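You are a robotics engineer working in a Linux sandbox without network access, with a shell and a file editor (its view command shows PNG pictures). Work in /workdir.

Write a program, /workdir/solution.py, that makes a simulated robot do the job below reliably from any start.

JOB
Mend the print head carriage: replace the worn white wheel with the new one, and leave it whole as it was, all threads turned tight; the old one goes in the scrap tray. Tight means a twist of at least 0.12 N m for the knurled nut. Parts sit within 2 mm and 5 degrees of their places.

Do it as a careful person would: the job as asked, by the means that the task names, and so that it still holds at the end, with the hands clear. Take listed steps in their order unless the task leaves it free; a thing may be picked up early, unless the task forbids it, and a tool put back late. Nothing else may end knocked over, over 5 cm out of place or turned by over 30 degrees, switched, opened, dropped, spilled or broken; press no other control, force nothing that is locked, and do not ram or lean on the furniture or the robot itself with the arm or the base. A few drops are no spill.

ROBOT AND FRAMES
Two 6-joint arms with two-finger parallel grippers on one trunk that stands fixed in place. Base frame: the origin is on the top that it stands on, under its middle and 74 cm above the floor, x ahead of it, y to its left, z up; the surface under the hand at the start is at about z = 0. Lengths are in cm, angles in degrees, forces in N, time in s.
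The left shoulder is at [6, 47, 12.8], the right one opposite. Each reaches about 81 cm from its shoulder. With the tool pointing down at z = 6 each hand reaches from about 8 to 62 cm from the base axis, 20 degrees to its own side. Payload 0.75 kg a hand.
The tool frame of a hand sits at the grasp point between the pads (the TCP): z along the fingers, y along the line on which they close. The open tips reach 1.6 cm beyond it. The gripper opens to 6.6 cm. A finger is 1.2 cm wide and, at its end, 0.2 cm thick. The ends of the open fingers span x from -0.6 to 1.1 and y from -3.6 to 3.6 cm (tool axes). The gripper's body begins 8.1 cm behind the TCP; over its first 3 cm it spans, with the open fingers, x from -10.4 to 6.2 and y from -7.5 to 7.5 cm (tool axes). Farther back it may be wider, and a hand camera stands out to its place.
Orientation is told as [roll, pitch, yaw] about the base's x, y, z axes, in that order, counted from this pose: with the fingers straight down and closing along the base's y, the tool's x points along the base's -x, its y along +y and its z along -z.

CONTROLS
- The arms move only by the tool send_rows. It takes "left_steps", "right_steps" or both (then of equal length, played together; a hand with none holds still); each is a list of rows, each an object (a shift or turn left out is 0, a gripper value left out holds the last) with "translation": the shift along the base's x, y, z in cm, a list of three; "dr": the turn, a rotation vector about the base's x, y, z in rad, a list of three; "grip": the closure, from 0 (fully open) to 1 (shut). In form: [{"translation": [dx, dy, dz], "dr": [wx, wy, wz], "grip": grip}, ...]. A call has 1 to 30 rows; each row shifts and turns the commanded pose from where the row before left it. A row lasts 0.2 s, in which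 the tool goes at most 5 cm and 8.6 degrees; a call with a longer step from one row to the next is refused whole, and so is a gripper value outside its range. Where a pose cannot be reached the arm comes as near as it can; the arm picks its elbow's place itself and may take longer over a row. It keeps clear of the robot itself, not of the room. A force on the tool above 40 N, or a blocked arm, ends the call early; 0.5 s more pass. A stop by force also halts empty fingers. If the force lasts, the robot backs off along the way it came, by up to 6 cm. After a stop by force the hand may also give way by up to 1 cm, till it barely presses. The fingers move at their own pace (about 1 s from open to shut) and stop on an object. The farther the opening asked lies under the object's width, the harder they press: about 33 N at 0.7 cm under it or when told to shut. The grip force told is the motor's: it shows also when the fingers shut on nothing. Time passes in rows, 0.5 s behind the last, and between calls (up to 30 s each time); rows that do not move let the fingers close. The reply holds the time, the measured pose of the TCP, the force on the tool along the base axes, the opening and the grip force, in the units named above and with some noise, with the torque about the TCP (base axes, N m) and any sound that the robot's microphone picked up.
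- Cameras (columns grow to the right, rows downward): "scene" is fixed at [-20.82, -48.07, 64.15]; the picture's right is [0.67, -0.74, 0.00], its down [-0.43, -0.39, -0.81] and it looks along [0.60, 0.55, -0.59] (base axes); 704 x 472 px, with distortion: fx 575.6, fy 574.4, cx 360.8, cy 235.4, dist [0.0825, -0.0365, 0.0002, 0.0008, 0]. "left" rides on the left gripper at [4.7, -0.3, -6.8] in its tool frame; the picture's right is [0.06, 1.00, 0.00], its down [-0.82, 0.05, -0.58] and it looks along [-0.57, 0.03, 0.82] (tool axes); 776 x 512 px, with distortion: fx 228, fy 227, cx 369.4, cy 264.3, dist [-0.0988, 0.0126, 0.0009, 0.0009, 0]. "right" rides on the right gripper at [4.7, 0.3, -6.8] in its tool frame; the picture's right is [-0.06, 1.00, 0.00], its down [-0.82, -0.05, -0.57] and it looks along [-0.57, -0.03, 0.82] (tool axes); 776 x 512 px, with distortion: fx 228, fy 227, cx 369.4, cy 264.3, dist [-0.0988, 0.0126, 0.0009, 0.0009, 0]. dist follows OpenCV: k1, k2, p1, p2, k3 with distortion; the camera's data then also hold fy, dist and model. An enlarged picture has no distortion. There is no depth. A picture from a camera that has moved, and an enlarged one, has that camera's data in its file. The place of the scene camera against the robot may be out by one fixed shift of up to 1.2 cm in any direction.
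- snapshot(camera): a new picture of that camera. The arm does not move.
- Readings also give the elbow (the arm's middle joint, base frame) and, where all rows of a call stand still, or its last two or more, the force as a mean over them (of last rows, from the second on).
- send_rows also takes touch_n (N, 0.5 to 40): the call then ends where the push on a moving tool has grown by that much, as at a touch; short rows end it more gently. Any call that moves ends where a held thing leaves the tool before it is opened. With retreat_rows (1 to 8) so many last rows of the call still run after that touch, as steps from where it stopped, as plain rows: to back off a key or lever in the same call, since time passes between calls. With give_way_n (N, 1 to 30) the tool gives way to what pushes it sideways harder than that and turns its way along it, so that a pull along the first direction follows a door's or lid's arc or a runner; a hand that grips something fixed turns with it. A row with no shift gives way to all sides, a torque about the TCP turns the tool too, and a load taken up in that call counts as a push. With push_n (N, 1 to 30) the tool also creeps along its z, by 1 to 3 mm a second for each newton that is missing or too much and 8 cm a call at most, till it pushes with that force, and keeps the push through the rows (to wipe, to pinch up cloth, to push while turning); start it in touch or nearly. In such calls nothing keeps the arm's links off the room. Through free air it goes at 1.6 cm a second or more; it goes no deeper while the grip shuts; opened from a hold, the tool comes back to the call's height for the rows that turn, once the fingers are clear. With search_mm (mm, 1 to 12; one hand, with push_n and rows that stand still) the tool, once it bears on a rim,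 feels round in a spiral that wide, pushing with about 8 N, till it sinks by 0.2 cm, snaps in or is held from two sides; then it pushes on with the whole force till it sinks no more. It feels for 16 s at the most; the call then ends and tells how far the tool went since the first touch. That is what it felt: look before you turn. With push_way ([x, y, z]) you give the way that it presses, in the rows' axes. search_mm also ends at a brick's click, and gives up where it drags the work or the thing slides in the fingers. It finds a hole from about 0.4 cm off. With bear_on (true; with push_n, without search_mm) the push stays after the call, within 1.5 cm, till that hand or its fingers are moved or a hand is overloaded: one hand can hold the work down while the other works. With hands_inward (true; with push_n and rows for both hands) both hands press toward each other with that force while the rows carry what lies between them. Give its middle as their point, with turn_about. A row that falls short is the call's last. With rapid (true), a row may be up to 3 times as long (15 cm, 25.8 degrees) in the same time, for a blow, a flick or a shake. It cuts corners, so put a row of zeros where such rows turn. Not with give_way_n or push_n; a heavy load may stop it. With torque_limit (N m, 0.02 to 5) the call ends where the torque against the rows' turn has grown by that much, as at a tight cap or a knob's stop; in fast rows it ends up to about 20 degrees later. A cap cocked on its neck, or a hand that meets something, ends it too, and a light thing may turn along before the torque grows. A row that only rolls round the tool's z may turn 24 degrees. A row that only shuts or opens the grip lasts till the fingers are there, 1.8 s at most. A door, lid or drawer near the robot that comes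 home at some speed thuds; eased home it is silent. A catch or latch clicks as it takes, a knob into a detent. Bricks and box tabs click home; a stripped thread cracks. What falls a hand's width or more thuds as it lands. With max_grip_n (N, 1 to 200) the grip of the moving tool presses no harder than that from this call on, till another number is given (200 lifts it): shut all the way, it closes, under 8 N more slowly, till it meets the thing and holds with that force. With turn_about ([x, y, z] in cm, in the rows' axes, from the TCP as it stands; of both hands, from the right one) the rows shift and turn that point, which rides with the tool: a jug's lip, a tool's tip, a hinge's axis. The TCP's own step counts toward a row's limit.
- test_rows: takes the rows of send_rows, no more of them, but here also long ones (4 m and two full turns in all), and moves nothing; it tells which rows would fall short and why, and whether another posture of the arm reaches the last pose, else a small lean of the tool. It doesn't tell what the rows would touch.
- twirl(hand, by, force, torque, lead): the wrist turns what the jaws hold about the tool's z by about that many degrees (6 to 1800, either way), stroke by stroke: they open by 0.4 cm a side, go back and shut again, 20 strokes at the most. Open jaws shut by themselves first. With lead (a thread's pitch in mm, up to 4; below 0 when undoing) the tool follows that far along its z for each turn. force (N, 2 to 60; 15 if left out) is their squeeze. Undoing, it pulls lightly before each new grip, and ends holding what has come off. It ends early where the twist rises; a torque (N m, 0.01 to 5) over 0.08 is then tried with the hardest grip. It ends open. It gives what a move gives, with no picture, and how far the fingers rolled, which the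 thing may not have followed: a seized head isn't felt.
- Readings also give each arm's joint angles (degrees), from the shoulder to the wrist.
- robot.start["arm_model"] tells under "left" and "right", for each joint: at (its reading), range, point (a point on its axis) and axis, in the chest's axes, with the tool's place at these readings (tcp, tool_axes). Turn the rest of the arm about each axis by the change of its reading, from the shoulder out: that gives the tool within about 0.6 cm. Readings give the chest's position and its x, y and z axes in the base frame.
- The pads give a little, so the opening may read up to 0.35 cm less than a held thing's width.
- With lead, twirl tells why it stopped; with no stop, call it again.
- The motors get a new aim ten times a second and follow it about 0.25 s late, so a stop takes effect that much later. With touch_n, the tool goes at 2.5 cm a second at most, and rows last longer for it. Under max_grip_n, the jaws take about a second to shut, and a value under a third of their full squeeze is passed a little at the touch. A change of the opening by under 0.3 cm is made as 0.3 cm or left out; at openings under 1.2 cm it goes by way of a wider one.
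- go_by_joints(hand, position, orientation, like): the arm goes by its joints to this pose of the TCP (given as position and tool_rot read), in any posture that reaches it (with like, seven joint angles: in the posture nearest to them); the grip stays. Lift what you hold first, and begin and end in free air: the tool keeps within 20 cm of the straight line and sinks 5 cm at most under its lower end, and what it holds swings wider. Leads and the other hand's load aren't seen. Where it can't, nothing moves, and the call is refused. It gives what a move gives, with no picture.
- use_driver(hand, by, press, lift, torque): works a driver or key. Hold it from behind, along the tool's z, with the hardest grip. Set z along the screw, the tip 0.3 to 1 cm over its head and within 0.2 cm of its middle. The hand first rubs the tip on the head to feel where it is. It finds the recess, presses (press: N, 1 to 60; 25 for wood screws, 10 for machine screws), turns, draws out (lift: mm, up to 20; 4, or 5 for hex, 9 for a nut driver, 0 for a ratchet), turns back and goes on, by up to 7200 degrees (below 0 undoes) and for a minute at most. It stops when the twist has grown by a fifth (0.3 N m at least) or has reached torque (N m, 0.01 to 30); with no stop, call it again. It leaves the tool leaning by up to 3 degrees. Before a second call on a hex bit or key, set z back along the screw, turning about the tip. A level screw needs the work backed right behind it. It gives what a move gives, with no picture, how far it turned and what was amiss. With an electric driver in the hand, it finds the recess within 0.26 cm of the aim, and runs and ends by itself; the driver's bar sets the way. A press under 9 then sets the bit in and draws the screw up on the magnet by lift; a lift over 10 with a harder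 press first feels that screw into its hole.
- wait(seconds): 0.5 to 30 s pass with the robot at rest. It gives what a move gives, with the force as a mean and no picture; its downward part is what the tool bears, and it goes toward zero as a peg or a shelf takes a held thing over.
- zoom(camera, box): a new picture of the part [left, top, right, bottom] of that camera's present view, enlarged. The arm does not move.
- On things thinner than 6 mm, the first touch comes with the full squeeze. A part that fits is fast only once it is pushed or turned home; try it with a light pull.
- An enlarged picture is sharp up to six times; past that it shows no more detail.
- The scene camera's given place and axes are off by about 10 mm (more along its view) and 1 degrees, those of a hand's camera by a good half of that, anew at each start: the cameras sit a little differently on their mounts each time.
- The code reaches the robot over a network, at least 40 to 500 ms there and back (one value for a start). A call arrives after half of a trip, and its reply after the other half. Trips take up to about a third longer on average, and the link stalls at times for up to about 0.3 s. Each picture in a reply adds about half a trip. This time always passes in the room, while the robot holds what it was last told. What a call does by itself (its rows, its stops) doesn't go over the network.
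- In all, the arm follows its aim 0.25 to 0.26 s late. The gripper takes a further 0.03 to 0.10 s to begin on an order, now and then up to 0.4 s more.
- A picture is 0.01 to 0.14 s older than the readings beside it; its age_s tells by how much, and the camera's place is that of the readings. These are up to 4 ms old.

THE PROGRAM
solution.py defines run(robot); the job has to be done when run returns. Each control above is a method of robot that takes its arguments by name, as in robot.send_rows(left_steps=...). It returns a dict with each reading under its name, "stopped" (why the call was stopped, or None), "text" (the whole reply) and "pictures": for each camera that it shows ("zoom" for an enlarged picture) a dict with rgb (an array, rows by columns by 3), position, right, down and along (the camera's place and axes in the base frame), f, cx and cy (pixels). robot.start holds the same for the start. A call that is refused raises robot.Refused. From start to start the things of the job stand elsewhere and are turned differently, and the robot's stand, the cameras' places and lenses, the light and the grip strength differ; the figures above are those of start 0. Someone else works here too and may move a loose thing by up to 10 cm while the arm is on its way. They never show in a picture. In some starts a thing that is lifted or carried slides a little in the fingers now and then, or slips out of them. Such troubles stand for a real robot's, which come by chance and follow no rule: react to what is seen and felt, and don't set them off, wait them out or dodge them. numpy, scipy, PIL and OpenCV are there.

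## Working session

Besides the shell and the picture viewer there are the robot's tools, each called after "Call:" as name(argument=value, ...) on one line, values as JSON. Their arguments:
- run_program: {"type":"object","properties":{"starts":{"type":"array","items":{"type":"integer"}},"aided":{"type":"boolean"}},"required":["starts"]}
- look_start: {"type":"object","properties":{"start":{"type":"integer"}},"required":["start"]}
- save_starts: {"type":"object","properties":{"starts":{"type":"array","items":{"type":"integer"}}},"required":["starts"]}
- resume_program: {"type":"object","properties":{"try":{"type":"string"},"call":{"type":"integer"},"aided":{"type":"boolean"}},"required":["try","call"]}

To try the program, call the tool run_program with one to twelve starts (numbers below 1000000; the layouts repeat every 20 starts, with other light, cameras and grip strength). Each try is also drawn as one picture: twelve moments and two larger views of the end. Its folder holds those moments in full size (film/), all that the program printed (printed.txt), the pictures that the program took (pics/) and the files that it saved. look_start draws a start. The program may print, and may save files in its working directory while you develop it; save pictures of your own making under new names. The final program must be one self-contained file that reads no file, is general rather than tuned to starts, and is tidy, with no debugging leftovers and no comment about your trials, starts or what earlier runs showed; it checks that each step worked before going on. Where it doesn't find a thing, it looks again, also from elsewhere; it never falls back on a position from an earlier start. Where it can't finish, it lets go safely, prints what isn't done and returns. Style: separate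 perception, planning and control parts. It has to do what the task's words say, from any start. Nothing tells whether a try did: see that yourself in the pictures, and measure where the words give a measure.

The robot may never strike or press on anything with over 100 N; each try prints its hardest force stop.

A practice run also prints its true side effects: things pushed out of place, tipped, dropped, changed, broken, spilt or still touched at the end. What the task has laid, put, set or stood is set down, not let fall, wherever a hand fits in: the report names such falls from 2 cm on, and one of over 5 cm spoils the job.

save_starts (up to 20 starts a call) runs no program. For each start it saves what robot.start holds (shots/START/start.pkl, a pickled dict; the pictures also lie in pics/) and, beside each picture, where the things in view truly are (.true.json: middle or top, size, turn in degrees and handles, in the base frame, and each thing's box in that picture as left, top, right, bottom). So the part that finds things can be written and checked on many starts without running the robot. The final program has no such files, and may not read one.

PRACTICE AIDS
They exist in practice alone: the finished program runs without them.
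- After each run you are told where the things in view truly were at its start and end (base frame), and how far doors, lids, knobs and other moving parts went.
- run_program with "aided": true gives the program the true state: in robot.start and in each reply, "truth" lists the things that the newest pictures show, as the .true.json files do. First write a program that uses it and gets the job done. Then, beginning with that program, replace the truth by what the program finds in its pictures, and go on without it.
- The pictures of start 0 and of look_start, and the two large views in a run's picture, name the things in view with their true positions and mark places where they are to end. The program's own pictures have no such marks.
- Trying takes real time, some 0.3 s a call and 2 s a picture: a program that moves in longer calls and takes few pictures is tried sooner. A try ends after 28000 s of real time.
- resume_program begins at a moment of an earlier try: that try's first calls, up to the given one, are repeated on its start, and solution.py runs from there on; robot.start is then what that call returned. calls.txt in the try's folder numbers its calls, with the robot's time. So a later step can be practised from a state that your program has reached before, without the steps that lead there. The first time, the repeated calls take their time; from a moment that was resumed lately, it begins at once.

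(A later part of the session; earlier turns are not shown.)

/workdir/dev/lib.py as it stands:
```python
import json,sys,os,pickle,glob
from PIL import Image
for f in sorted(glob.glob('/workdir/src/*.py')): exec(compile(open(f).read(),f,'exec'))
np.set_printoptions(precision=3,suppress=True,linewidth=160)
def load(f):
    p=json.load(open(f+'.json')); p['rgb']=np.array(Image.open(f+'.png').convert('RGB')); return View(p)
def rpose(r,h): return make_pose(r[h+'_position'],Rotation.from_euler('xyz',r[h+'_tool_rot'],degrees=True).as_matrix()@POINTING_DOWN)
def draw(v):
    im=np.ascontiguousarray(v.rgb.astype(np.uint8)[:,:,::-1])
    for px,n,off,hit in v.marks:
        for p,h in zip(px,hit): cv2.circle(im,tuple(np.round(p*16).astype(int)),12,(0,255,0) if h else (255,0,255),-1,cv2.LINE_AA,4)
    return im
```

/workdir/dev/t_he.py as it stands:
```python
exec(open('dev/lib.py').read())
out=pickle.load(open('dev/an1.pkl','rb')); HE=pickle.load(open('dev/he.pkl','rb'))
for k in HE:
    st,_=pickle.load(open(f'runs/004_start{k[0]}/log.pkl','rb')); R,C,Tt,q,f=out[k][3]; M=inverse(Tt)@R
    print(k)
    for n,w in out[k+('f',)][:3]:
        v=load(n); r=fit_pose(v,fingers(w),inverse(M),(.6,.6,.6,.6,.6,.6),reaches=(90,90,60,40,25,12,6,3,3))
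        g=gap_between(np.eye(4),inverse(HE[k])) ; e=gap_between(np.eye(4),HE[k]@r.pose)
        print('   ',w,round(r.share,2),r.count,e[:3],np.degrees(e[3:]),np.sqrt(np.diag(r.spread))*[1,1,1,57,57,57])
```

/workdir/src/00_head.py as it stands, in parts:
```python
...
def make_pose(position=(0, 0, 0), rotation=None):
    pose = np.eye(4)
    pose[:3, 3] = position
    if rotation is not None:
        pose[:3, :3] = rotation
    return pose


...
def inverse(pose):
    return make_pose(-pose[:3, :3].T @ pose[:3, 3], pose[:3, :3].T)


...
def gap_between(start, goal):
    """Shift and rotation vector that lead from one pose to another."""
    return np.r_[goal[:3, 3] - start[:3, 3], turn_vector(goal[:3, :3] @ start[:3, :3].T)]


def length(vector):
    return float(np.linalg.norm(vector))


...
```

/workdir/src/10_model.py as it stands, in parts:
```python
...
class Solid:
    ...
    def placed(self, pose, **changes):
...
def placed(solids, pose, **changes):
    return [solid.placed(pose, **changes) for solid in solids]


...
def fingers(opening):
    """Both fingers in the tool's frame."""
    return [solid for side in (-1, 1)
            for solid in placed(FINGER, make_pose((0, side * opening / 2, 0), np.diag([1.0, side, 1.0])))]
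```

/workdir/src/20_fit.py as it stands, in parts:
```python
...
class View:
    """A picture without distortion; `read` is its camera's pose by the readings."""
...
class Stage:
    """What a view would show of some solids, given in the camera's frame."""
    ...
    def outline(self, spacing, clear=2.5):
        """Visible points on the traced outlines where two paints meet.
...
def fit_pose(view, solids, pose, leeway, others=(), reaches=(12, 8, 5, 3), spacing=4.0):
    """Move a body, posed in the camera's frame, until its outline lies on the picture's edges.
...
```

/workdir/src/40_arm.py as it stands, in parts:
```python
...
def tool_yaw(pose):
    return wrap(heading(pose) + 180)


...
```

```bash
cd /workdir; python3 - <<'E'
exec(open('dev/lib.py').read())
out=pickle.load(open('dev/an1.pkl','rb'))
for k in((1,'right'),(9,'left')):
    st,_=pickle.load(open(f'runs/004_start{k[0]}/log.pkl','rb')); d=pickle.load(open(f'shots/{k[0]}/start.pkl','rb'))
    M0=inverse(rpose(st,k[1]))@View(d['pictures'][k[1]]).read
    print(k,M0[:3,3])
    for R,C,T,q,f in out[k]:
        g=gap_between(T,R@inverse(M0)); print('  ',round(tool_yaw(T)),g[:3].round(2),np.degrees(g[3:]).round(2))
E
```

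```text
(1, 'right') [ 4.671  0.347 -6.83 ]
   69 [0.09 0.03 0.  ] [0.04 0.02 0.04]
   0 [ 0.   -0.02  0.01] [-0.07 -0.    0.03]
   -70 [-0.05  0.09  0.01] [-0.05 -0.03 -0.06]
   -1 [-0.01 -0.01  0.02] [-0.07  0.03 -0.03]
   70 [0.07 0.02 0.07] [-0.05 -0.    0.01]
   140 [0.12 0.12 0.01] [ 0.01 -0.   -0.03]
   -151 [0.04 0.17 0.  ] [-0.05  0.08 -0.02]
   140 [ 0.09  0.07 -0.08] [-0.11  0.07 -0.06]
   70 [0.07 0.03 0.02] [ 0.02  0.02 -0.04]
   70 [0.11 0.02 0.03] [0.06 0.01 0.02]
   70 [0.1  0.07 0.01] [ 0.06  0.03 -0.04]
   70 [0.05 0.05 0.02] [ 0.05  0.05 -0.04]
   70 [ 0.06  0.03 -0.04] [ 0.06  0.03 -0.05]
   70 [ 0.08  0.01 -0.  ] [-0.03  0.08 -0.03]
   70 [ 0.09  0.06 -0.01] [-0.07 -0.02 -0.  ]
   70 [0.1  0.03 0.  ] [-0.05 -0.02  0.03]
   70 [0.15 0.03 0.03] [0.   0.07 0.02]
   70 [0.08 0.02 0.02] [-0.05 -0.03 -0.01]
   70 [0.11 0.02 0.02] [-0.04  0.07  0.03]
(9, 'left') [ 4.714 -0.279 -6.8  ]
   -69 [-0.01  0.   -0.11] [ 0.27  0.01 -0.01]
   -139 [-0.03  0.02  0.01] [ 0.14 -0.12  0.05]
   151 [-0.01 -0.05 -0.01] [-0.16 -0.16  0.01]
   -140 [ 0.   -0.01  0.03] [-0.01 -0.18 -0.02]
   -70 [-0.   -0.05  0.01] [ 0.05 -0.07  0.08]
   0 [-0.02 -0.01  0.02] [-0.06 -0.02 -0.01]
   70 [-0.02 -0.03 -0.  ] [-0.14  0.    0.06]
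   1 [-0.01 -0.    0.02] [-0.05 -0.01  0.08]
   -70 [-0.02 -0.03  0.04] [ 0.05 -0.04 -0.01]
   -70 [-0.01 -0.    0.05] [-0.03 -0.07  0.05]
   -70 [-0.02 -0.02  0.01] [ 0.06 -0.13  0.05]
   -70 [ 0.   -0.04 -0.01] [ 0.06 -0.03  0.01]
   -70 [ 0.   -0.04 -0.  ] [ 0.02 -0.05  0.04]
   -70 [ 0.01 -0.04 -0.01] [ 0.02 -0.05  0.06]
   -70 [ 0.   -0.01  0.01] [ 0.06 -0.14  0.04]
   -70 [-0.   -0.01  0.01] [ 0.03 -0.03  0.03]
   -70 [-0.02 -0.02 -0.01] [ 0.06 -0.13  0.04]
   -70 [ 0.01 -0.03  0.03] [ 0.05 -0.1   0.  ]
   -70 [-0.02 -0.    0.02] [ 0.12 -0.12  0.04]
```

```bash
cd /workdir; cat >> src/20_fit.py <<'E'

def find_fingers(view, opening, guess):
    """Pose of the tool in the camera's frame, from the dark outline of its fingers."""
    solids = fingers(opening)
    points, normals, _, _ = Stage(view, placed(solids, guess)).outline(14)
    dark = np.clip(1.7 - view.rgb.max(axis=2) / 60, 0, 1)
    pose = guess
    for span, step in ((1.7, 0.17), (0.2, 0.04)):
        blur = max(2.0, 0.6 * step * view.f / length(guess[:3, 3]))
        smooth = cv2.GaussianBlur(dark, (0, 0), blur)
        ticks = np.arange(-span, span + step / 2, step)
        shifts = np.stack(np.meshgrid(ticks, ticks, ticks), axis=-1).reshape(-1, 3) + (pose - guess)[:3, 3]
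        pixels = view.pixels(points + shifts[:, None])
        inside, outside = [cv2.remap(smooth, (pixels + side * 1.5 * blur * normals).astype(np.float32), None,
                                     cv2.INTER_LINEAR, borderMode=cv2.BORDER_REPLICATE) for side in (-1, 1)]
        pose = make_pose(shifts[np.argmax((inside - outside).sum(axis=1))]) @ guess
    return fit_pose(view, solids, pose, (0.6, 0.6, 0.6, 0.5, 0.5, 0.5), reaches=(10, 6, 3, 3))

E
sed -i 's/r=fit_pose(v,fingers(w).*/r=find_fingers(v,w,inverse(M))/; s/,np.sqrt(np.diag(r.spread))\*\[1,1,1,57,57,57\]//' dev/t_he.py; time python3 dev/t_he.py
```

```text
(1, 'right')
    6.6 0.78 184 [-0.061  0.004 -0.045] [-0.198  0.061 -0.283]
    4.0 0.91 277 [-0.066  0.003 -0.043] [-0.243 -0.035 -0.43 ]
    2.3 0.97 340 [-0.076  0.006 -0.03 ] [-0.185 -0.018 -0.494]
(1, 'left')
    6.6 0.99 235 [0.015 0.013 0.123] [ 0.19  -0.014 -1.333]
    4.0 0.99 309 [0.011 0.013 0.132] [ 0.199 -0.087 -1.255]
    2.3 0.99 369 [0.006 0.016 0.141] [ 0.233 -0.127 -1.133]
(5, 'right')
    6.61 0.9 202 [0.002 0.045 0.673] [ 0.073  0.053 -1.299]
    3.99 0.99 290 [0.015 0.046 0.641] [-0.021 -0.075 -1.357]
    2.32 0.71 256 [ 0.408  0.226 -0.488] [0.424 0.086 0.242]
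(5, 'left')
    6.61 0.88 205 [ 0.001 -0.003  0.2  ] [0.107 0.137 0.179]
    3.99 0.97 239 [ 0.012 -0.006  0.17 ] [0.116 0.005 0.183]
    2.32 0.64 209 [-0.036 -0.012 -0.581] [ 0.131 -0.091  0.326]
(9, 'right')
    6.6 0.77 179 [0.039 0.045 0.494] [-0.075 -0.104  3.182]
    4.0 0.99 299 [0.036 0.045 0.501] [-0.142 -0.122  3.055]
    2.29 0.92 337 [0.057 0.047 0.45 ] [-0.148 -0.118  2.913]
(9, 'left')
    6.6 0.92 222 [-0.002 -0.003  0.116] [ 0.211  0.21  -1.149]
    4.0 0.96 295 [-0.006 -0.005  0.125] [ 0.196  0.023 -1.092]
    2.29 0.96 347 [ 0.008 -0.008  0.096] [ 0.161 -0.02  -1.064]
real	0m3.515s
user	0m3.553s
sys	0m0.336s
```

```bash
cd /workdir && ls . src dev runs && cat src/00_head.py src/10_model.py
```

```text
.:
dev
pics
runs
shots
solution.py
src
start0
view

dev:
an1.pkl
an1.py
an2.py
an3.py
an4.py
ba0.py
ba1.py
exp1.py
exp2.py
exp_head.py
he.pkl
kin.py
lib.py
list.py
model0.py
mont.py
plot.py
t_he.py

runs:
002_start5
003_start5
004_start1
004_start5
004_start9
005_start9

src:
00_head.py
10_model.py
20_fit.py
40_arm.py
import collections
import copy

import cv2
import numpy as np
from scipy.spatial import ConvexHull
from scipy.spatial.transform import Rotation


# ----------------------------------------------------------------------------
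# Geometry (lengths in cm; a pose is a 4 x 4 matrix)
# ----------------------------------------------------------------------------

def make_pose(position=(0, 0, 0), rotation=None):
    pose = np.eye(4)
    pose[:3, 3] = position
    if rotation is not None:
        pose[:3, :3] = rotation
    return pose


def turn(vector):
    """Rotation matrix of a rotation vector (rad)."""
    return cv2.Rodrigues(np.array(vector, float))[0]


def turn_vector(rotation):
    return Rotation.from_matrix(rotation).as_rotvec()


def about_z(degrees):
    return turn([0, 0, np.radians(degrees)])


def inverse(pose):
    return make_pose(-pose[:3, :3].T @ pose[:3, 3], pose[:3, :3].T)


def carry(pose, points):
    return np.asarray(points, float) @ pose[:3, :3].T + pose[:3, 3]


def gap_between(start, goal):
    """Shift and rotation vector that lead from one pose to another."""
    return np.r_[goal[:3, 3] - start[:3, 3], turn_vector(goal[:3, :3] @ start[:3, :3].T)]


def length(vector):
    return float(np.linalg.norm(vector))


def wrap(degrees, period=360.0):
    return (degrees + period / 2) % period - period / 2


def heading(pose):
    """Direction of a pose's x axis about the vertical, in degrees."""
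    return float(np.degrees(np.arctan2(pose[1, 0], pose[0, 0])))


def lean(pose):
    """Angle between a pose's z axis and the vertical line, in degrees."""
    return float(np.degrees(np.arccos(min(1.0, abs(pose[2, 2])))))


# ----------------------------------------------------------------------------
# Shapes of the things of the job
# ----------------------------------------------------------------------------

TABLE, ORANGE, TEAL, RED, METAL, BLACK, UNKNOWN = range(7)
PAINT_COLOURS = {TABLE: (180, 150, 110), ORANGE: (195, 110, 25), TEAL: (20, 115, 115), RED: (165, 25, 35),
                 METAL: (140, 143, 148), BLACK: (30, 30, 32), UNKNOWN: (100, 100, 100)}


class Solid:
    """A convex piece of one paint. The outline of a traced one is used for fitting."""

    def __init__(self, corners, paint, traced=True):
        self.corners, self.paint, self.traced = np.array(corners, float), paint, traced
        self.faces = np.unique(np.round(ConvexHull(self.corners).equations, 6), axis=0)

    def placed(self, pose, **changes):
        twin = copy.copy(self)
        normals = self.faces[:, :3] @ pose[:3, :3].T
        twin.corners = carry(pose, self.corners)
        twin.faces = np.c_[normals, self.faces[:, 3] - normals @ pose[:3, 3]]
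        vars(twin).update(changes)
        return twin


def placed(solids, pose, **changes):
    return [solid.placed(pose, **changes) for solid in solids]


def corners_of(solids):
    return np.concatenate([solid.corners for solid in solids])


def block(xs, ys, zs, paint, traced=True):
    return Solid([(x, y, z) for x in xs for y in ys for z in zs], paint, traced)


def circle(radius, height, count=32, at=(0, 0)):
    angles = np.arange(count) * 2 * np.pi / count
    return np.c_[at[0] + radius * np.cos(angles), at[1] + radius * np.sin(angles), np.full(count, height)]


def drum(profile, paint, at=(0, 0), traced=True):
    """A round piece, given as (radius, height) pairs."""
    return Solid(np.concatenate([circle(r, z, at=at) for r, z in profile]), paint, traced)


# Each part's frame has its origin at the middle of its underside. The cradle and the
# carriage share an origin on the table; x runs from the single stud to the pair.
STUDS = np.array([(-3.0, 0.0), (3.0, -2.6), (3.0, 2.6)])
STUD_TOP, WHEEL_SEAT, BRACE_SEAT, NUT_SEAT = 9.5, 5.5, 6.52, 8.38
WHEEL_RADIUS, WHEEL_HEIGHT = 1.2, 1.02
NUT_RADIUS, NUT_HEIGHT, NUT_HEAD = 1.03, 1.42, 0.57
BRACE_HEIGHT, BRACE_BAR, BRACE_WIDTH = 1.85, 0.9, 1.58

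CRADLE = [block((-5.8, 5.8), (-6.19, 6.19), (0, 0.43), ORANGE)] + [
    piece for a in (-1, 1) for b in (-1, 1) for piece in (
        block((a * 3.45, a * 5.01), (b * 3.03, b * 4.6), (0.43, 4.39), ORANGE),
        block((a * 4.48, a * 5.01), (b * 3.03, b * 4.6), (4.39, 5.02), ORANGE),
        block((a * 3.45, a * 5.01), (b * 4.07, b * 4.6), (4.39, 5.02), ORANGE))]
CARRIAGE = [block((-4.35, 4.35), (-3.94, 3.94), (4.39, 4.76), METAL),
            block((-4.4, 3.0), (-2.3, 2.3), (1.1, 4.39), UNKNOWN, traced=False)] + [
    drum(profile, UNKNOWN, stud, traced=False) for stud in STUDS
    for profile in ([(0.47, 4.76), (0.47, WHEEL_SEAT)], [(0.26, WHEEL_SEAT), (0.26, STUD_TOP)])]
WHEEL_PROFILE = [(0.94, 0), (WHEEL_RADIUS, 0.24), (WHEEL_RADIUS, 0.77), (0.94, WHEEL_HEIGHT)]
WHEEL = [drum(WHEEL_PROFILE, BLACK)]
WORN_WHEEL = [drum(WHEEL_PROFILE, UNKNOWN, traced=False)]
NUT = [drum([(0.58, 0), (0.58, NUT_HEAD)], RED), drum([(NUT_RADIUS, NUT_HEAD), (NUT_RADIUS, NUT_HEIGHT)], RED)]
BRACE = [block((-2.4, 3.0), (-0.79, 0.79), (BRACE_BAR, 1.83), TEAL),
         block((2.21, 3.79), (-1.98, 1.98), (BRACE_BAR, 1.83), TEAL)] + [
    drum(profile, TEAL, stud) for stud in STUDS
    for profile in ([(0.51, 0), (0.51, 0.84)], [(0.905, 0.84), (0.905, BRACE_HEIGHT)])]

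FINGER_REACH = 1.6
FINGER_END = [(x, y, FINGER_REACH) for x in (-0.17, 0.833) for y in (-0.007, 0.164)]
FINGER_MIDDLE = [(x, y, -1.5) for x in (-1.27, 1.423) for y in (0.301, 1.584)]
FINGER_ROOT = [(x, y, -4.8) for x in (-2.5, 2.1) for y in (0.55, 4.5)]
FINGER = [Solid(FINGER_END + FINGER_MIDDLE, BLACK), Solid(FINGER_MIDDLE + FINGER_ROOT, BLACK, traced=False)]


def fingers(opening):
    """Both fingers in the tool's frame."""
    return [solid for side in (-1, 1)
            for solid in placed(FINGER, make_pose((0, side * opening / 2, 0), np.diag([1.0, side, 1.0])))]
```

```bash
cd /workdir && cat src/20_fit.py src/40_arm.py dev/lib.py dev/exp_head.py dev/mont.py dev/t_he.py
```

```text
# ----------------------------------------------------------------------------
# Perception: pictures and model fitting
# ----------------------------------------------------------------------------

class View:
    """A picture without distortion; `read` is its camera's pose by the readings."""

    def __init__(self, picture):
        rgb, self.f = picture["rgb"], float(picture["f"])
        self.centre = np.array([picture["cx"], picture["cy"]], float)
        if picture.get("dist") is not None:
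            cx, cy = self.centre
            lens = np.array([[self.f, 0, cx], [0, picture["fy"], cy], [0, 0, 1]])
            plain = np.array([[self.f, 0, cx], [0, self.f, cy], [0, 0, 1]])
            rgb = cv2.undistort(rgb, lens, np.array(picture["dist"], float), None, plain)
        self.rgb = rgb.astype(np.float32)
        self.size = np.array(rgb.shape[1::-1])
        #DEV
        self.marks = []
        #END
        axes = np.array([picture["right"], picture["down"], picture["along"]], float).T
        self.read = make_pose(picture["position"], Rotation.from_matrix(axes).as_matrix())

    def pixels(self, points):
        """Pixels of points given in the camera's frame."""
        return self.centre + self.f * points[..., :2] / np.maximum(points[..., 2:], 1e-3)

    def rays(self, pixels):
        flat = (np.asarray(pixels, float) - self.centre) / self.f
        return np.concatenate([flat, np.ones_like(flat[..., :1])], axis=-1)

    def holds(self, pixels, margin=0):
        return np.all((pixels >= margin) & (pixels <= self.size - 1 - margin), axis=-1)

    def colours(self, pixels):
        grid = np.asarray(pixels, np.float32)
        return cv2.remap(self.rgb, grid[..., 0], grid[..., 1], cv2.INTER_LINEAR,
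                         borderMode=cv2.BORDER_REPLICATE)


def tint(rgb):
    """Redness, yellowness and a damped brightness of colours."""
    rgb = np.asarray(rgb, np.float32) + 6.0
    total = rgb.sum(axis=-1)
    return np.stack([(rgb[..., 0] - rgb[..., 1]) / total, (rgb[..., 1] - rgb[..., 2]) / total,
                     0.1 * np.log(total)], axis=-1)


PAINT_TINTS = tint([PAINT_COLOURS[paint] for paint in range(len(PAINT_COLOURS))])
EDGE_TRUST = 0.1


class Stage:
    """What a view would show of some solids, given in the camera's frame."""

    def __init__(self, view, solids):
        self.view = view
        self.items = [(solid, view.pixels(solid.corners)) for solid in solids if solid.corners[:, 2].min() > 0.1]

    def cast(self, pixels):
        """Paint and depth at these pixels."""
        paint, depth = np.full(len(pixels), TABLE), np.full(len(pixels), np.inf)
        rays = self.view.rays(pixels)
        for solid, flat in self.items:
            low, high = flat.min(axis=0), flat.max(axis=0)
            near = np.flatnonzero((pixels[:, 0] >= low[0]) & (pixels[:, 0] <= high[0])
                                  & (pixels[:, 1] >= low[1]) & (pixels[:, 1] <= high[1]))
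            if not len(near):
                continue
            slope = rays[near] @ solid.faces[:, :3].T
            slope[slope == 0] = 1e-12
            reach = -solid.faces[:, 3] / slope
            enter = np.where(slope < 0, reach, -np.inf).max(axis=1)
            leave = np.where(slope > 0, reach, np.inf).min(axis=1)
            hit = (enter < leave) & (enter < depth[near])
            paint[near[hit]], depth[near[hit]] = solid.paint, enter[hit]
        return paint, depth

    def outline(self, spacing, clear=2.5):
        """Visible points on the traced outlines where two paints meet.

        Gives the points, their outward normals in the picture, and the paints inside and outside."""
        found = [(np.zeros((0, 3)), np.zeros((0, 2)), np.zeros(0, int))]
        for solid, flat in self.items:
            if not solid.traced:
                continue
            ring = cv2.convexHull(flat.astype(np.float32), returnPoints=False)[:, 0]
            ring = np.append(ring, ring[0])
            steps = np.diff(flat[ring], axis=0)
            spans = np.linalg.norm(steps, axis=1) + 1e-9
            ends = np.cumsum(spans)
            at = np.arange(spacing / 2, ends[-1], max(spacing, ends[-1] / 1500))
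            side = np.searchsorted(ends, at)
            rest = ((ends[side] - at) / spans[side])[:, None]
            points = solid.corners[ring[side]] * rest + solid.corners[ring[side + 1]] * (1 - rest)
            normals = steps[side][:, ::-1] * [1, -1] / spans[side, None]
            found.append((points, normals, np.full(len(at), solid.paint)))
        columns = [np.concatenate(column) for column in zip(*found)]
        shown = self.view.holds(self.view.pixels(columns[0]), clear + 2)
        points, normals, inner = [column[shown] for column in columns]
        probes = self.view.pixels(points) + np.array([-clear, -0.6, 0.6, clear])[:, None, None] * normals
        paint, depth = [a.reshape(4, len(points)) for a in self.cast(probes.reshape(-1, 2))]
        good = ((paint[0] == inner) & (paint[1] == inner) & (paint[2] == paint[3])
                & (paint[2] != inner) & (paint[2] != UNKNOWN)
                & (np.abs(depth[1] - points[:, 2]) < 0.5) & (depth[2] > points[:, 2] - 0.1))
        return points[good], normals[good], inner[good], paint[2][good]


def find_edges(view, pixels, normals, inner, outer, reach):
    """Offsets along the normals to the nearest change between the two paints, and their weights."""
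    width = 3
    along = np.arange(-reach - width - 1, reach + width + 2)
    lines = pixels[:, None] + along[None, :, None] * normals[:, None]
    tangents = (normals[:, ::-1] * [1, -1])[:, None]
    rgb = sum(view.colours(lines + side * tangents) for side in (-1.5, 0, 1.5)) / 3
    wanted = PAINT_TINTS[inner] - PAINT_TINTS[outer]
    contrast = np.linalg.norm(wanted, axis=1)
    level = np.einsum("nlc,nc->nl", tint(rgb), wanted / contrast[:, None] ** 2)
    spots = np.arange(width + 1, len(along) - width - 1)
    step = sum(level[:, spots - k] - level[:, spots + k] for k in range(1, width + 1)) / width
    favour = 1 - 0.35 * (along[spots] / (reach + 1.0)) ** 2
    best = np.argmax(np.minimum(step, 0.6 + 0.3 * step) * favour, axis=1)
    rows = np.arange(len(pixels))
    strength = step[rows, best]
    window = rgb[rows[:, None], spots[best][:, None] + np.arange(-width - 1, width + 2)]
    change = window[:, :2].mean(axis=1) - window[:, -2:].mean(axis=1)
    slope = np.maximum(np.einsum("nlc,nc->nl", -np.diff(window, axis=1), change), 0) ** 2 + 1e-9
    middles = np.arange(-width - 0.5, width + 1)
    offsets = along[spots][best] + slope @ middles / slope.sum(axis=1)
    weights = np.clip((strength - 0.2) / 0.3, 0, 1)
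    return offsets, weights * view.holds(pixels + offsets[:, None] * normals, width)


Fit = collections.namedtuple("Fit", "pose spread share count")


def fit_pose(view, solids, pose, leeway, others=(), reaches=(12, 8, 5, 3), spacing=4.0):
    """Move a body, posed in the camera's frame, until its outline lies on the picture's edges.

    `leeway` is the expected error along and about the body's own axes (cm, degrees). The result
    holds the pose, its covariance, and the share and number of outline points that lie on an edge."""
    prior = np.diag(1 / (np.array(leeway, float) * [1, 1, 1, *np.radians([1, 1, 1])]) ** 2)
    hiding = placed(others, np.eye(4), traced=False)
    first, result = pose, Fit(pose, np.linalg.inv(prior), 0.0, 0)
    for reach in reaches:
        points, normals, inner, outer = Stage(view, placed(solids, pose) + hiding).outline(spacing)
        if len(points) < 8:
            return result._replace(share=0.0, count=0)
        offsets, weights = find_edges(view, view.pixels(points), normals, inner, outer, reach)
        pull = np.c_[normals, -(normals * points[:, :2]).sum(axis=1) / points[:, 2]] * view.f / points[:, 2:]
        pull = pull @ pose[:3, :3]
        slope = np.c_[pull, np.cross(carry(inverse(pose), points), pull)]
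        back = gap_between(np.eye(4), inverse(pose) @ first)
        step = np.zeros(6)
        for stage in range(8):
            misses = offsets - slope @ step
            trust = EDGE_TRUST * weights / (1 + (misses / max(0.7, 0.5 * reach * 0.7 ** stage)) ** 2)
            information = (slope.T * trust) @ slope + prior
            step = np.linalg.solve(information, (slope.T * trust) @ offsets + prior @ back)
        pose = pose @ make_pose(step[:3], turn(step[3:]))
        hits = (np.abs(offsets - slope @ step) < 1.5) & (weights > 0.3)
        result = Fit(pose, np.linalg.inv(information), float(hits.mean()), int(hits.sum()))
    #DEV
    view.marks.append((view.pixels(points), normals, offsets, hits))
    #END
    return result


def colour_classes(rgb):
    """Masks of the orange, teal and red pixels."""
    redness, yellowness, _ = np.moveaxis(tint(rgb), -1, 0)
    return {ORANGE: (yellowness > 0.17) & (redness > 0.15), TEAL: redness < -0.1,
            RED: (redness > 0.27) & (yellowness < 0.08)}


def centre_on_colours(view, solids, pose, others=(), reach=120):
    """Swing a body about the camera until its coloured areas cover those of the picture."""
    cell = 6
    grid = np.mgrid[0:view.size[1]:cell, 0:view.size[0]:cell][::-1].transpose(1, 2, 0).astype(float)
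    paint = Stage(view, placed(solids, pose) + list(others)).cast(grid.reshape(-1, 2))[0].reshape(grid.shape[:2])
    seen, pad = colour_classes(view.rgb[::cell, ::cell]), reach // cell
    wanted = np.dstack([(paint == key) * gain for key, gain in ((ORANGE, 1), (TEAL, 2), (RED, 1))])
    shown = np.pad(np.dstack([seen[key] for key in (ORANGE, TEAL, RED)]) - 0.2, ((pad, pad), (pad, pad), (0, 0)))
    match = cv2.matchTemplate(shown.astype(np.float32), wanted.astype(np.float32), cv2.TM_CCORR)
    _, best, _, where = cv2.minMaxLoc(match)
    middle = carry(pose, corners_of(solids).mean(axis=0))
    moved = view.rays(view.pixels(middle) + (np.array(where) - pad) * cell)
    swing = turn(np.cross(middle / length(middle), moved / length(moved)))
    return make_pose(rotation=swing) @ pose, best / max(wanted.sum(), 1)


def find_fingers(view, opening, guess):
    """Pose of the tool in the camera's frame, from the dark outline of its fingers."""
    solids = fingers(opening)
    points, normals, _, _ = Stage(view, placed(solids, guess)).outline(14)
    dark = np.clip(1.7 - view.rgb.max(axis=2) / 60, 0, 1)
    pose = guess
    for span, step in ((1.7, 0.17), (0.2, 0.04)):
        blur = max(2.0, 0.6 * step * view.f / length(guess[:3, 3]))
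        smooth = cv2.GaussianBlur(dark, (0, 0), blur)
        ticks = np.arange(-span, span + step / 2, step)
        shifts = np.stack(np.meshgrid(ticks, ticks, ticks), axis=-1).reshape(-1, 3) + (pose - guess)[:3, 3]
        pixels = view.pixels(points + shifts[:, None])
        inside, outside = [cv2.remap(smooth, (pixels + side * 1.5 * blur * normals).astype(np.float32), None,
                                     cv2.INTER_LINEAR, borderMode=cv2.BORDER_REPLICATE) for side in (-1, 1)]
        pose = make_pose(shifts[np.argmax((inside - outside).sum(axis=1))]) @ guess
    return fit_pose(view, solids, pose, (0.6, 0.6, 0.6, 0.5, 0.5, 0.5), reaches=(10, 6, 3, 3))


# ----------------------------------------------------------------------------
# Control: one arm
# ----------------------------------------------------------------------------

POINTING_DOWN = np.diag([-1.0, 1.0, -1.0])


def tool_pose(position, yaw):
    """Pose of a tool that points straight down."""
    return make_pose(position, about_z(yaw) @ POINTING_DOWN)


def tool_yaw(pose):
    return wrap(heading(pose) + 180)


class Kinematics:
    """The six turning joints of an arm, in the base frame; angles in degrees."""

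    JOINTS = [0, 1, 3, 4, 5, 6]

    def __init__(self, start, side):
        model = start["arm_model"][side]
        chest = make_pose(start["chest position"], np.array(start["chest axes"], float).T)
        self.rest = np.array(model["at"], float)[self.JOINTS]
        self.limits = np.array(model["range"], float)[self.JOINTS]
        self.points = carry(chest, np.array(model["point"])[self.JOINTS])
        axes = np.array(model["axis"], float)[self.JOINTS] @ chest[:3, :3].T
        self.axes = axes / np.linalg.norm(axes, axis=1, keepdims=True)
        tool = chest[:3, :3] @ np.array(model["tool_axes"], float).T
        self.tool = make_pose(carry(chest, model["tcp"]), Rotation.from_matrix(tool).as_matrix())
        self.shoulder = self.points[1]
        self.span = length(self.points[2] - self.points[1]) + length(self.points[4] - self.points[2])
        self.hand = length(self.tool[:3, 3] - self.points[4])

    def forward(self, joints):
        """Tool pose, and its change per degree of each joint."""
        pose, lines = np.eye(4), []
        for point, axis, angle in zip(self.points, self.axes, np.radians(joints - self.rest)):
            lines.append((carry(pose, point), pose[:3, :3] @ axis))
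            pose = pose @ make_pose(point, turn(axis * angle)) @ make_pose(-point)
        pose = pose @ self.tool
        points, axes = np.array(lines).transpose(1, 0, 2)
        return pose, np.radians(np.c_[np.cross(axes, pose[:3, 3] - points), axes].T)

    def solve(self, pose, near):
        joints = np.array(near, float)
        scale = np.array([1, 1, 1, 20, 20, 20.0])
        for _ in range(40):
            now, slope = self.forward(joints)
            slope, gap = slope * scale[:, None], gap_between(now, pose) * scale
            step = np.linalg.solve(slope.T @ slope + 1e-5 * np.eye(6), slope.T @ gap)
            joints += step * min(1.0, 15 / max(np.abs(step).max(), 1e-9))
            if np.abs(step).max() < 1e-3:
                break
        return joints

    def spare_reach(self, pose):
        """How far the arm is from being stretched out at this tool pose."""
        return self.span - length(pose[:3, 3] - self.hand * pose[:3, 2] - self.shoulder)

    def bearing(self, position):
        """Direction from the shoulder to a place: the tool's yaw with the wrist at its middle."""
        return float(np.degrees(np.arctan2(position[1] - self.shoulder[1], position[0] - self.shoulder[0])))

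import json,sys,os,pickle,glob
from PIL import Image
for f in sorted(glob.glob('/workdir/src/*.py')): exec(compile(open(f).read(),f,'exec'))
np.set_printoptions(precision=3,suppress=True,linewidth=160)
def load(f):
    p=json.load(open(f+'.json')); p['rgb']=np.array(Image.open(f+'.png').convert('RGB')); return View(p)
def rpose(r,h): return make_pose(r[h+'_position'],Rotation.from_euler('xyz',r[h+'_tool_rot'],degrees=True).as_matrix()@POINTING_DOWN)
def draw(v):
    im=np.ascontiguousarray(v.rgb.astype(np.uint8)[:,:,::-1])
    for px,n,off,hit in v.marks:
        for p,h in zip(px,hit): cv2.circle(im,tuple(np.round(p*16).astype(int)),12,(0,255,0) if h else (255,0,255),-1,cv2.LINE_AA,4)
    return im
import pickle
class Log:
    def __init__(s,robot): s.r=robot; s.start=robot.start; s.Refused=robot.Refused; s.calls=[]; s.n=0
    def __getattr__(s,name):
        def f(**k):
            r=getattr(s.r,name)(**k); s.n+=1
            s.calls.append((s.n,name,k,{a:b for a,b in r.items() if a!='pictures'})); return r
        return f
    def save(s): pickle.dump(({a:b for a,b in s.start.items() if a!='pictures'},s.calls),open('log.pkl','wb'))
def rpose(r,h): return make_pose(r[h+'_position'],Rotation.from_euler('xyz',r[h+'_tool_rot'],degrees=True).as_matrix()@POINTING_DOWN)
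def proj(p,X):
    d=np.array(X)-p['position']; z=d@p['along']; x,y=d@p['right']/z,d@p['down']/z
    r2=x*x+y*y; k=1+p['dist'][0]*r2+p['dist'][1]*r2*r2
    return p['cx']+p['f']*x*k,p['cy']+p['f']*y*k
import sys,cv2,numpy as np
out=sys.argv[1]; cols=int(sys.argv[2]); sc=float(sys.argv[3]); fs=sys.argv[4:]
ims=[]
for f in fs:
    im=cv2.imread(f); im=cv2.resize(im,(int(776*sc),int(512*sc)),interpolation=cv2.INTER_AREA)
    cv2.putText(im,'/'.join(f.split('/')[-3:]).replace('pics/','')[-34:-4],(3,14),0,0.45,(0,255,255),1); ims.append(im)
while len(ims)%cols: ims.append(np.zeros_like(ims[0]))
cv2.imwrite(out,np.vstack([np.hstack(ims[i:i+cols]) for i in range(0,len(ims),cols)]))
exec(open('dev/lib.py').read())
out=pickle.load(open('dev/an1.pkl','rb')); HE=pickle.load(open('dev/he.pkl','rb'))
for k in HE:
    st,_=pickle.load(open(f'runs/004_start{k[0]}/log.pkl','rb')); R,C,Tt,q,f=out[k][3]; M=inverse(Tt)@R
    print(k)
    for n,w in out[k+('f',)][:3]:
        v=load(n); r=find_fingers(v,w,inverse(M))
        g=gap_between(np.eye(4),inverse(HE[k])) ; e=gap_between(np.eye(4),HE[k]@r.pose)
        print('   ',w,round(r.share,2),r.count,e[:3],np.degrees(e[3:]))
```

View /workdir/start0/pics/000_scene.png

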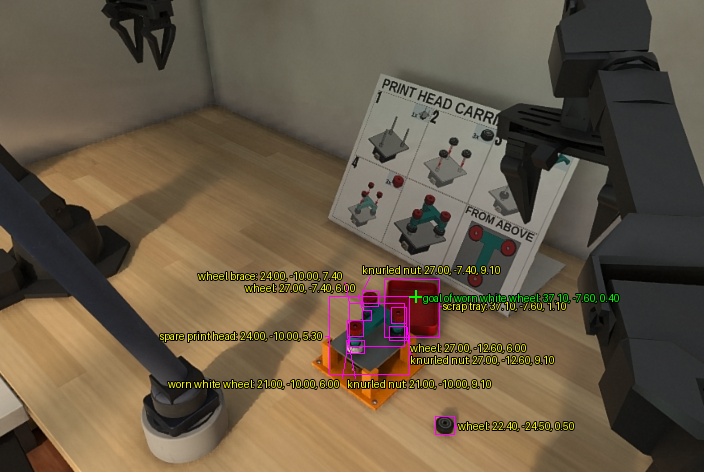

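```bash
cd /workdir && ls shots/5/pics && python3 -c "
import json
d=json.load(open('shots/5/pics/000_scene.true.json'))
for t in (d if isinstance(d,list) else d.get('things',d)): print(t)
" | cut -c1-400; cat dev/an1.py; cat dev/exp2.py | head -70; cat runs/004_start5/calls.txt | head -8 | cut -c1-300
```

```text
000_left.json
000_left.png
000_left.true.json
000_right.json
000_right.png
000_right.true.json
000_scene.json
000_scene.png
000_scene.true.json
{'name': 'wheel', 'centre': [32.5, -9.0, 0.5], 'size': [2.4, 2.4, 1.0], 'yaw': -155.0, 'tilt': 0, 'foot_top_z': [0.0, 1.0], 'box': [356, 262, 365, 275]}
{'name': 'wheel', 'centre': [27.0, 2.6, 6.0], 'size': [2.4, 2.4, 1.0], 'yaw': -90.0, 'tilt': 0, 'foot_top_z': [5.5, 6.5], 'box': [312, 283, 331, 298]}
{'name': 'wheel', 'centre': [27.0, -2.6, 6.0], 'size': [2.4, 2.4, 1.0], 'yaw': -90.0, 'tilt': 0, 'foot_top_z': [5.5, 6.5], 'box': [353, 267, 359, 275]}
{'name': 'wheel brace', 'centre': [24.0, 0.0, 7.4], 'size': [7.0, 7.7, 1.8], 'yaw': -90.0, 'tilt': 0, 'foot_top_z': [6.5, 8.3], 'box': [313, 257, 376, 301]}
{'name': 'knurled nut', 'centre': [21.0, 0.0, 9.1], 'size': [2.1, 2.1, 1.4], 'yaw': -90.0, 'tilt': 0, 'foot_top_z': [8.4, 9.8], 'box': [360, 273, 377, 290]}
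{'name': 'knurled nut', 'centre': [27.0, 2.6, 9.1], 'size': [2.1, 2.1, 1.4], 'yaw': -90.0, 'tilt': 0, 'foot_top_z': [8.4, 9.8], 'box': [311, 261, 328, 278]}
{'name': 'knurled nut', 'centre': [27.0, -2.6, 9.1], 'size': [2.1, 2.1, 1.4], 'yaw': -90.0, 'tilt': 0, 'foot_top_z': [8.4, 9.8], 'box': [341, 245, 358, 260]}
{'name': 'worn white wheel', 'centre': [21.0, 0.0, 6.0], 'size': [2.4, 2.4, 1.0], 'yaw': -90.0, 'tilt': 0, 'foot_top_z': [5.5, 6.5], 'box': [359, 295, 379, 309]}
{'name': 'scrap', 'top': [25.4, 12.3, 0.4], 'size': [10.4, 7.9], 'yaw': 172.0}
{'name': 'scrap tray', 'centre': [25.4, 12.3, 1.1], 'size': [11.0, 8.5, 2.2], 'yaw': 172.0, 'tilt': 0, 'foot_top_z': [0.0, 2.2], 'box': [222, 320, 324, 408]}
{'name': 'carriage leaflet', 'centre': [52.0, 4.7, 13.3], 'size': [42.0, 19.3, 26.5], 'yaw': -81.0, 'tilt': 0, 'foot_top_z': [0.0, 26.5], 'box': [40, 45, 338, 361]}
{'name': 'spare print head', 'centre': [24.0, 0.0, 5.3], 'size': [8.0, 8.8, 8.4], 'yaw': -90.0, 'tilt': 0, 'foot_top_z': [1.1, 9.5], 'box': [308, 280, 397, 333]}
{'name': 'motor pinion', 'centre': [29.0, -37.0, 0.7], 'size': [2.4, 2.3, 1.4], 'yaw': -90.0, 'tilt': 0, 'foot_top_z': [0.0, 1.4], 'box': [481, 201, 495, 214]}
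{'name': 'belt pulley', 'centre': [36.5, -37.5, 0.7], 'size': [3.4, 3.4, 1.4], 'yaw': -90.0, 'tilt': 0, 'foot_top_z': [0.0, 1.4], 'box': [445, 184, 465, 200]}
{'name': 'double gear', 'centre': [21.0, -36.0, 1.2], 'size': [5.1, 5.1, 2.3], 'yaw': -90.0, 'tilt': 0, 'foot_top_z': [0.0, 2.3], 'box': [508, 215, 542, 239]}
{'name': 'output gear', 'centre': [30.0, -45.0, 2.0], 'size': [5.1, 5.1, 4.0], 'yaw': -90.0, 'tilt': 0, 'foot_top_z': [0.0, 4.1], 'box': [495, 171, 525, 200]}
src=open('dev/ba1.py').read().split("if __name__")[0]; exec(src); exec(open('src/40_arm.py').read()); exec(open('dev/exp_head.py').read())
G.update(bx=5.797,by=6.192,bt=0.434,px=5.009,py=4.602,pix=3.448,piy=3.030,gix=4.477,giy=4.072,gz=5.023,qx=4.353,qy=3.943,q0=4.392,q1=4.758,wr=1.199,wc=0.236,wf=0.943,sr=0.513,br=0.906,bz0=7.363,bz1=8.378,aw=0.787,az0=7.417,az1=8.353,cw=0.787,cy=1.978,ax=-2.383,nr=1.026,nz=8.950,nt=9.798,kr=0.575)
S=build(G)
def classes(rgb):
    t=tint(rgb); return np.stack([(t[...,1]>.17)&(t[...,0]>.15),t[...,0]<-.12,(t[...,0]>.3)&(t[...,1]<.08)],-1).astype(np.float32)
def coarse(v,T):
    k=6; gx,gy=np.meshgrid(np.arange(0,v.size[0],k),np.arange(0,v.size[1],k))
    p=Stage(v,[(S,T)]).cast(np.c_[gx.ravel(),gy.ravel()].astype(float))[0].reshape(gx.shape)
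    M=np.stack([p==ORANGE,p==TEAL,p==RED],-1).astype(np.float32)*[1,2,1]
    O=np.pad(classes(v.rgb[::k,::k])-.2,((20,20),(20,20),(0,0)))
    r=cv2.matchTemplate(O.astype(np.float32),M.astype(np.float32),cv2.TM_CCORR); dx,dy=(np.array(cv2.minMaxLoc(r)[3])-20)*k
    c=carry(T,[0,0,5]); c2=v.rays(v.pixels(c)+[dx,dy]); ax=np.cross(c/length(c),c2/length(c2))
    return make_pose(rotation=turn(ax))@T
out={}
for s in (1,5,9):
    D=f'runs/004_start{s}/'; st,calls=pickle.load(open(D+'log.pkl','rb')); last=None; E={}; import glob; fs=iter(sorted(glob.glob(D+'pics/*_zoom.png')))
    for n,name,k,r in calls:
        if name=='send_rows': last=r; continue
        h=k['camera']; n=next(fs)[:-4]; v=load(n)
        Tt=rpose(last,h)
        if abs(Tt[1,3])>15: out.setdefault((s,h,'f'),[]).append((n,last[h+'_grip_width'])); continue
        e=E.get(h,np.zeros(6))
        C=make_pose(v.read[:3,3]+e[:3]-[24,0,0],turn(e[3:])@v.read[:3,:3])
        T=coarse(v,inverse(C)); T,stg,px,nn,off,w=track(v,T,S,[25,20,12,8,5,3]); C=make_pose([24,0,0])@inverse(T)
        E[h]=gap_between(v.read,C); out.setdefault((s,h),[]).append((v.read,C,Tt,np.array(last[h+'_joint angles']),last[h+'_ft_force']))
        if s==1: print(h[0],round(tool_yaw(Tt)),np.mean((abs(off)<1)&(w>.3)).round(2),E[h][:3].round(2),np.degrees(E[h][3:]).round(2),Tt[:3,3])
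pickle.dump(out,open('dev/an1.pkl','wb')); print({k:v for k,v in out.items() if len(k)==3})
def run(robot):
    robot=Log(robot)
    try: main(robot)
    finally: robot.save()
def main(robot):
    h='right'; K=Kinematics(robot.start,h); st={'cmd':rpose(robot.start,h)}; st['cmd'][:3,:3]=POINTING_DOWN
    def go(T,extra=[]):
        g=gap_between(st['cmd'],T)
        n=int(max(1,np.ceil(length(g[:3])/2.5),np.ceil(np.degrees(length(g[3:]))/8)))
        r=robot.send_rows(**{h+'_steps':[{'translation':list(g[:3]/n),'dr':list(g[3:]/n)}]*n+extra}); st['cmd']=T; return r
    robot.send_rows(left_steps=[{'translation':[0,3,0]}]*6)
    r=go(tool_pose([18,-12,15],30)); r=go(tool_pose([14,0,10],30))
    q=K.solve(st['cmd'],np.array(r[h+'_joint angles'])[K.JOINTS]); rec=[]
    for j,step in((0,.07),(1,.2),(2,.12),(3,.1),(4,.1)):
        for s in [1]*9+[-1]*18+[1]*9:
            q[j]+=s*step; r=go(K.forward(q)[0]); m=K.solve(rpose(r,h),q); rec.append((j,q.copy(),m,r[h+'_ft_force'],r[h+'_moment']))
    pickle.dump(rec,open('rec.pkl','wb'))
1 2.5 s send_rows
2 4.7 s send_rows
3 7.3 s send_rows
4 7.5 s zoom
5 10.2 s send_rows
6 10.3 s zoom
7 13.0 s send_rows
8 13.1 s zoom
```

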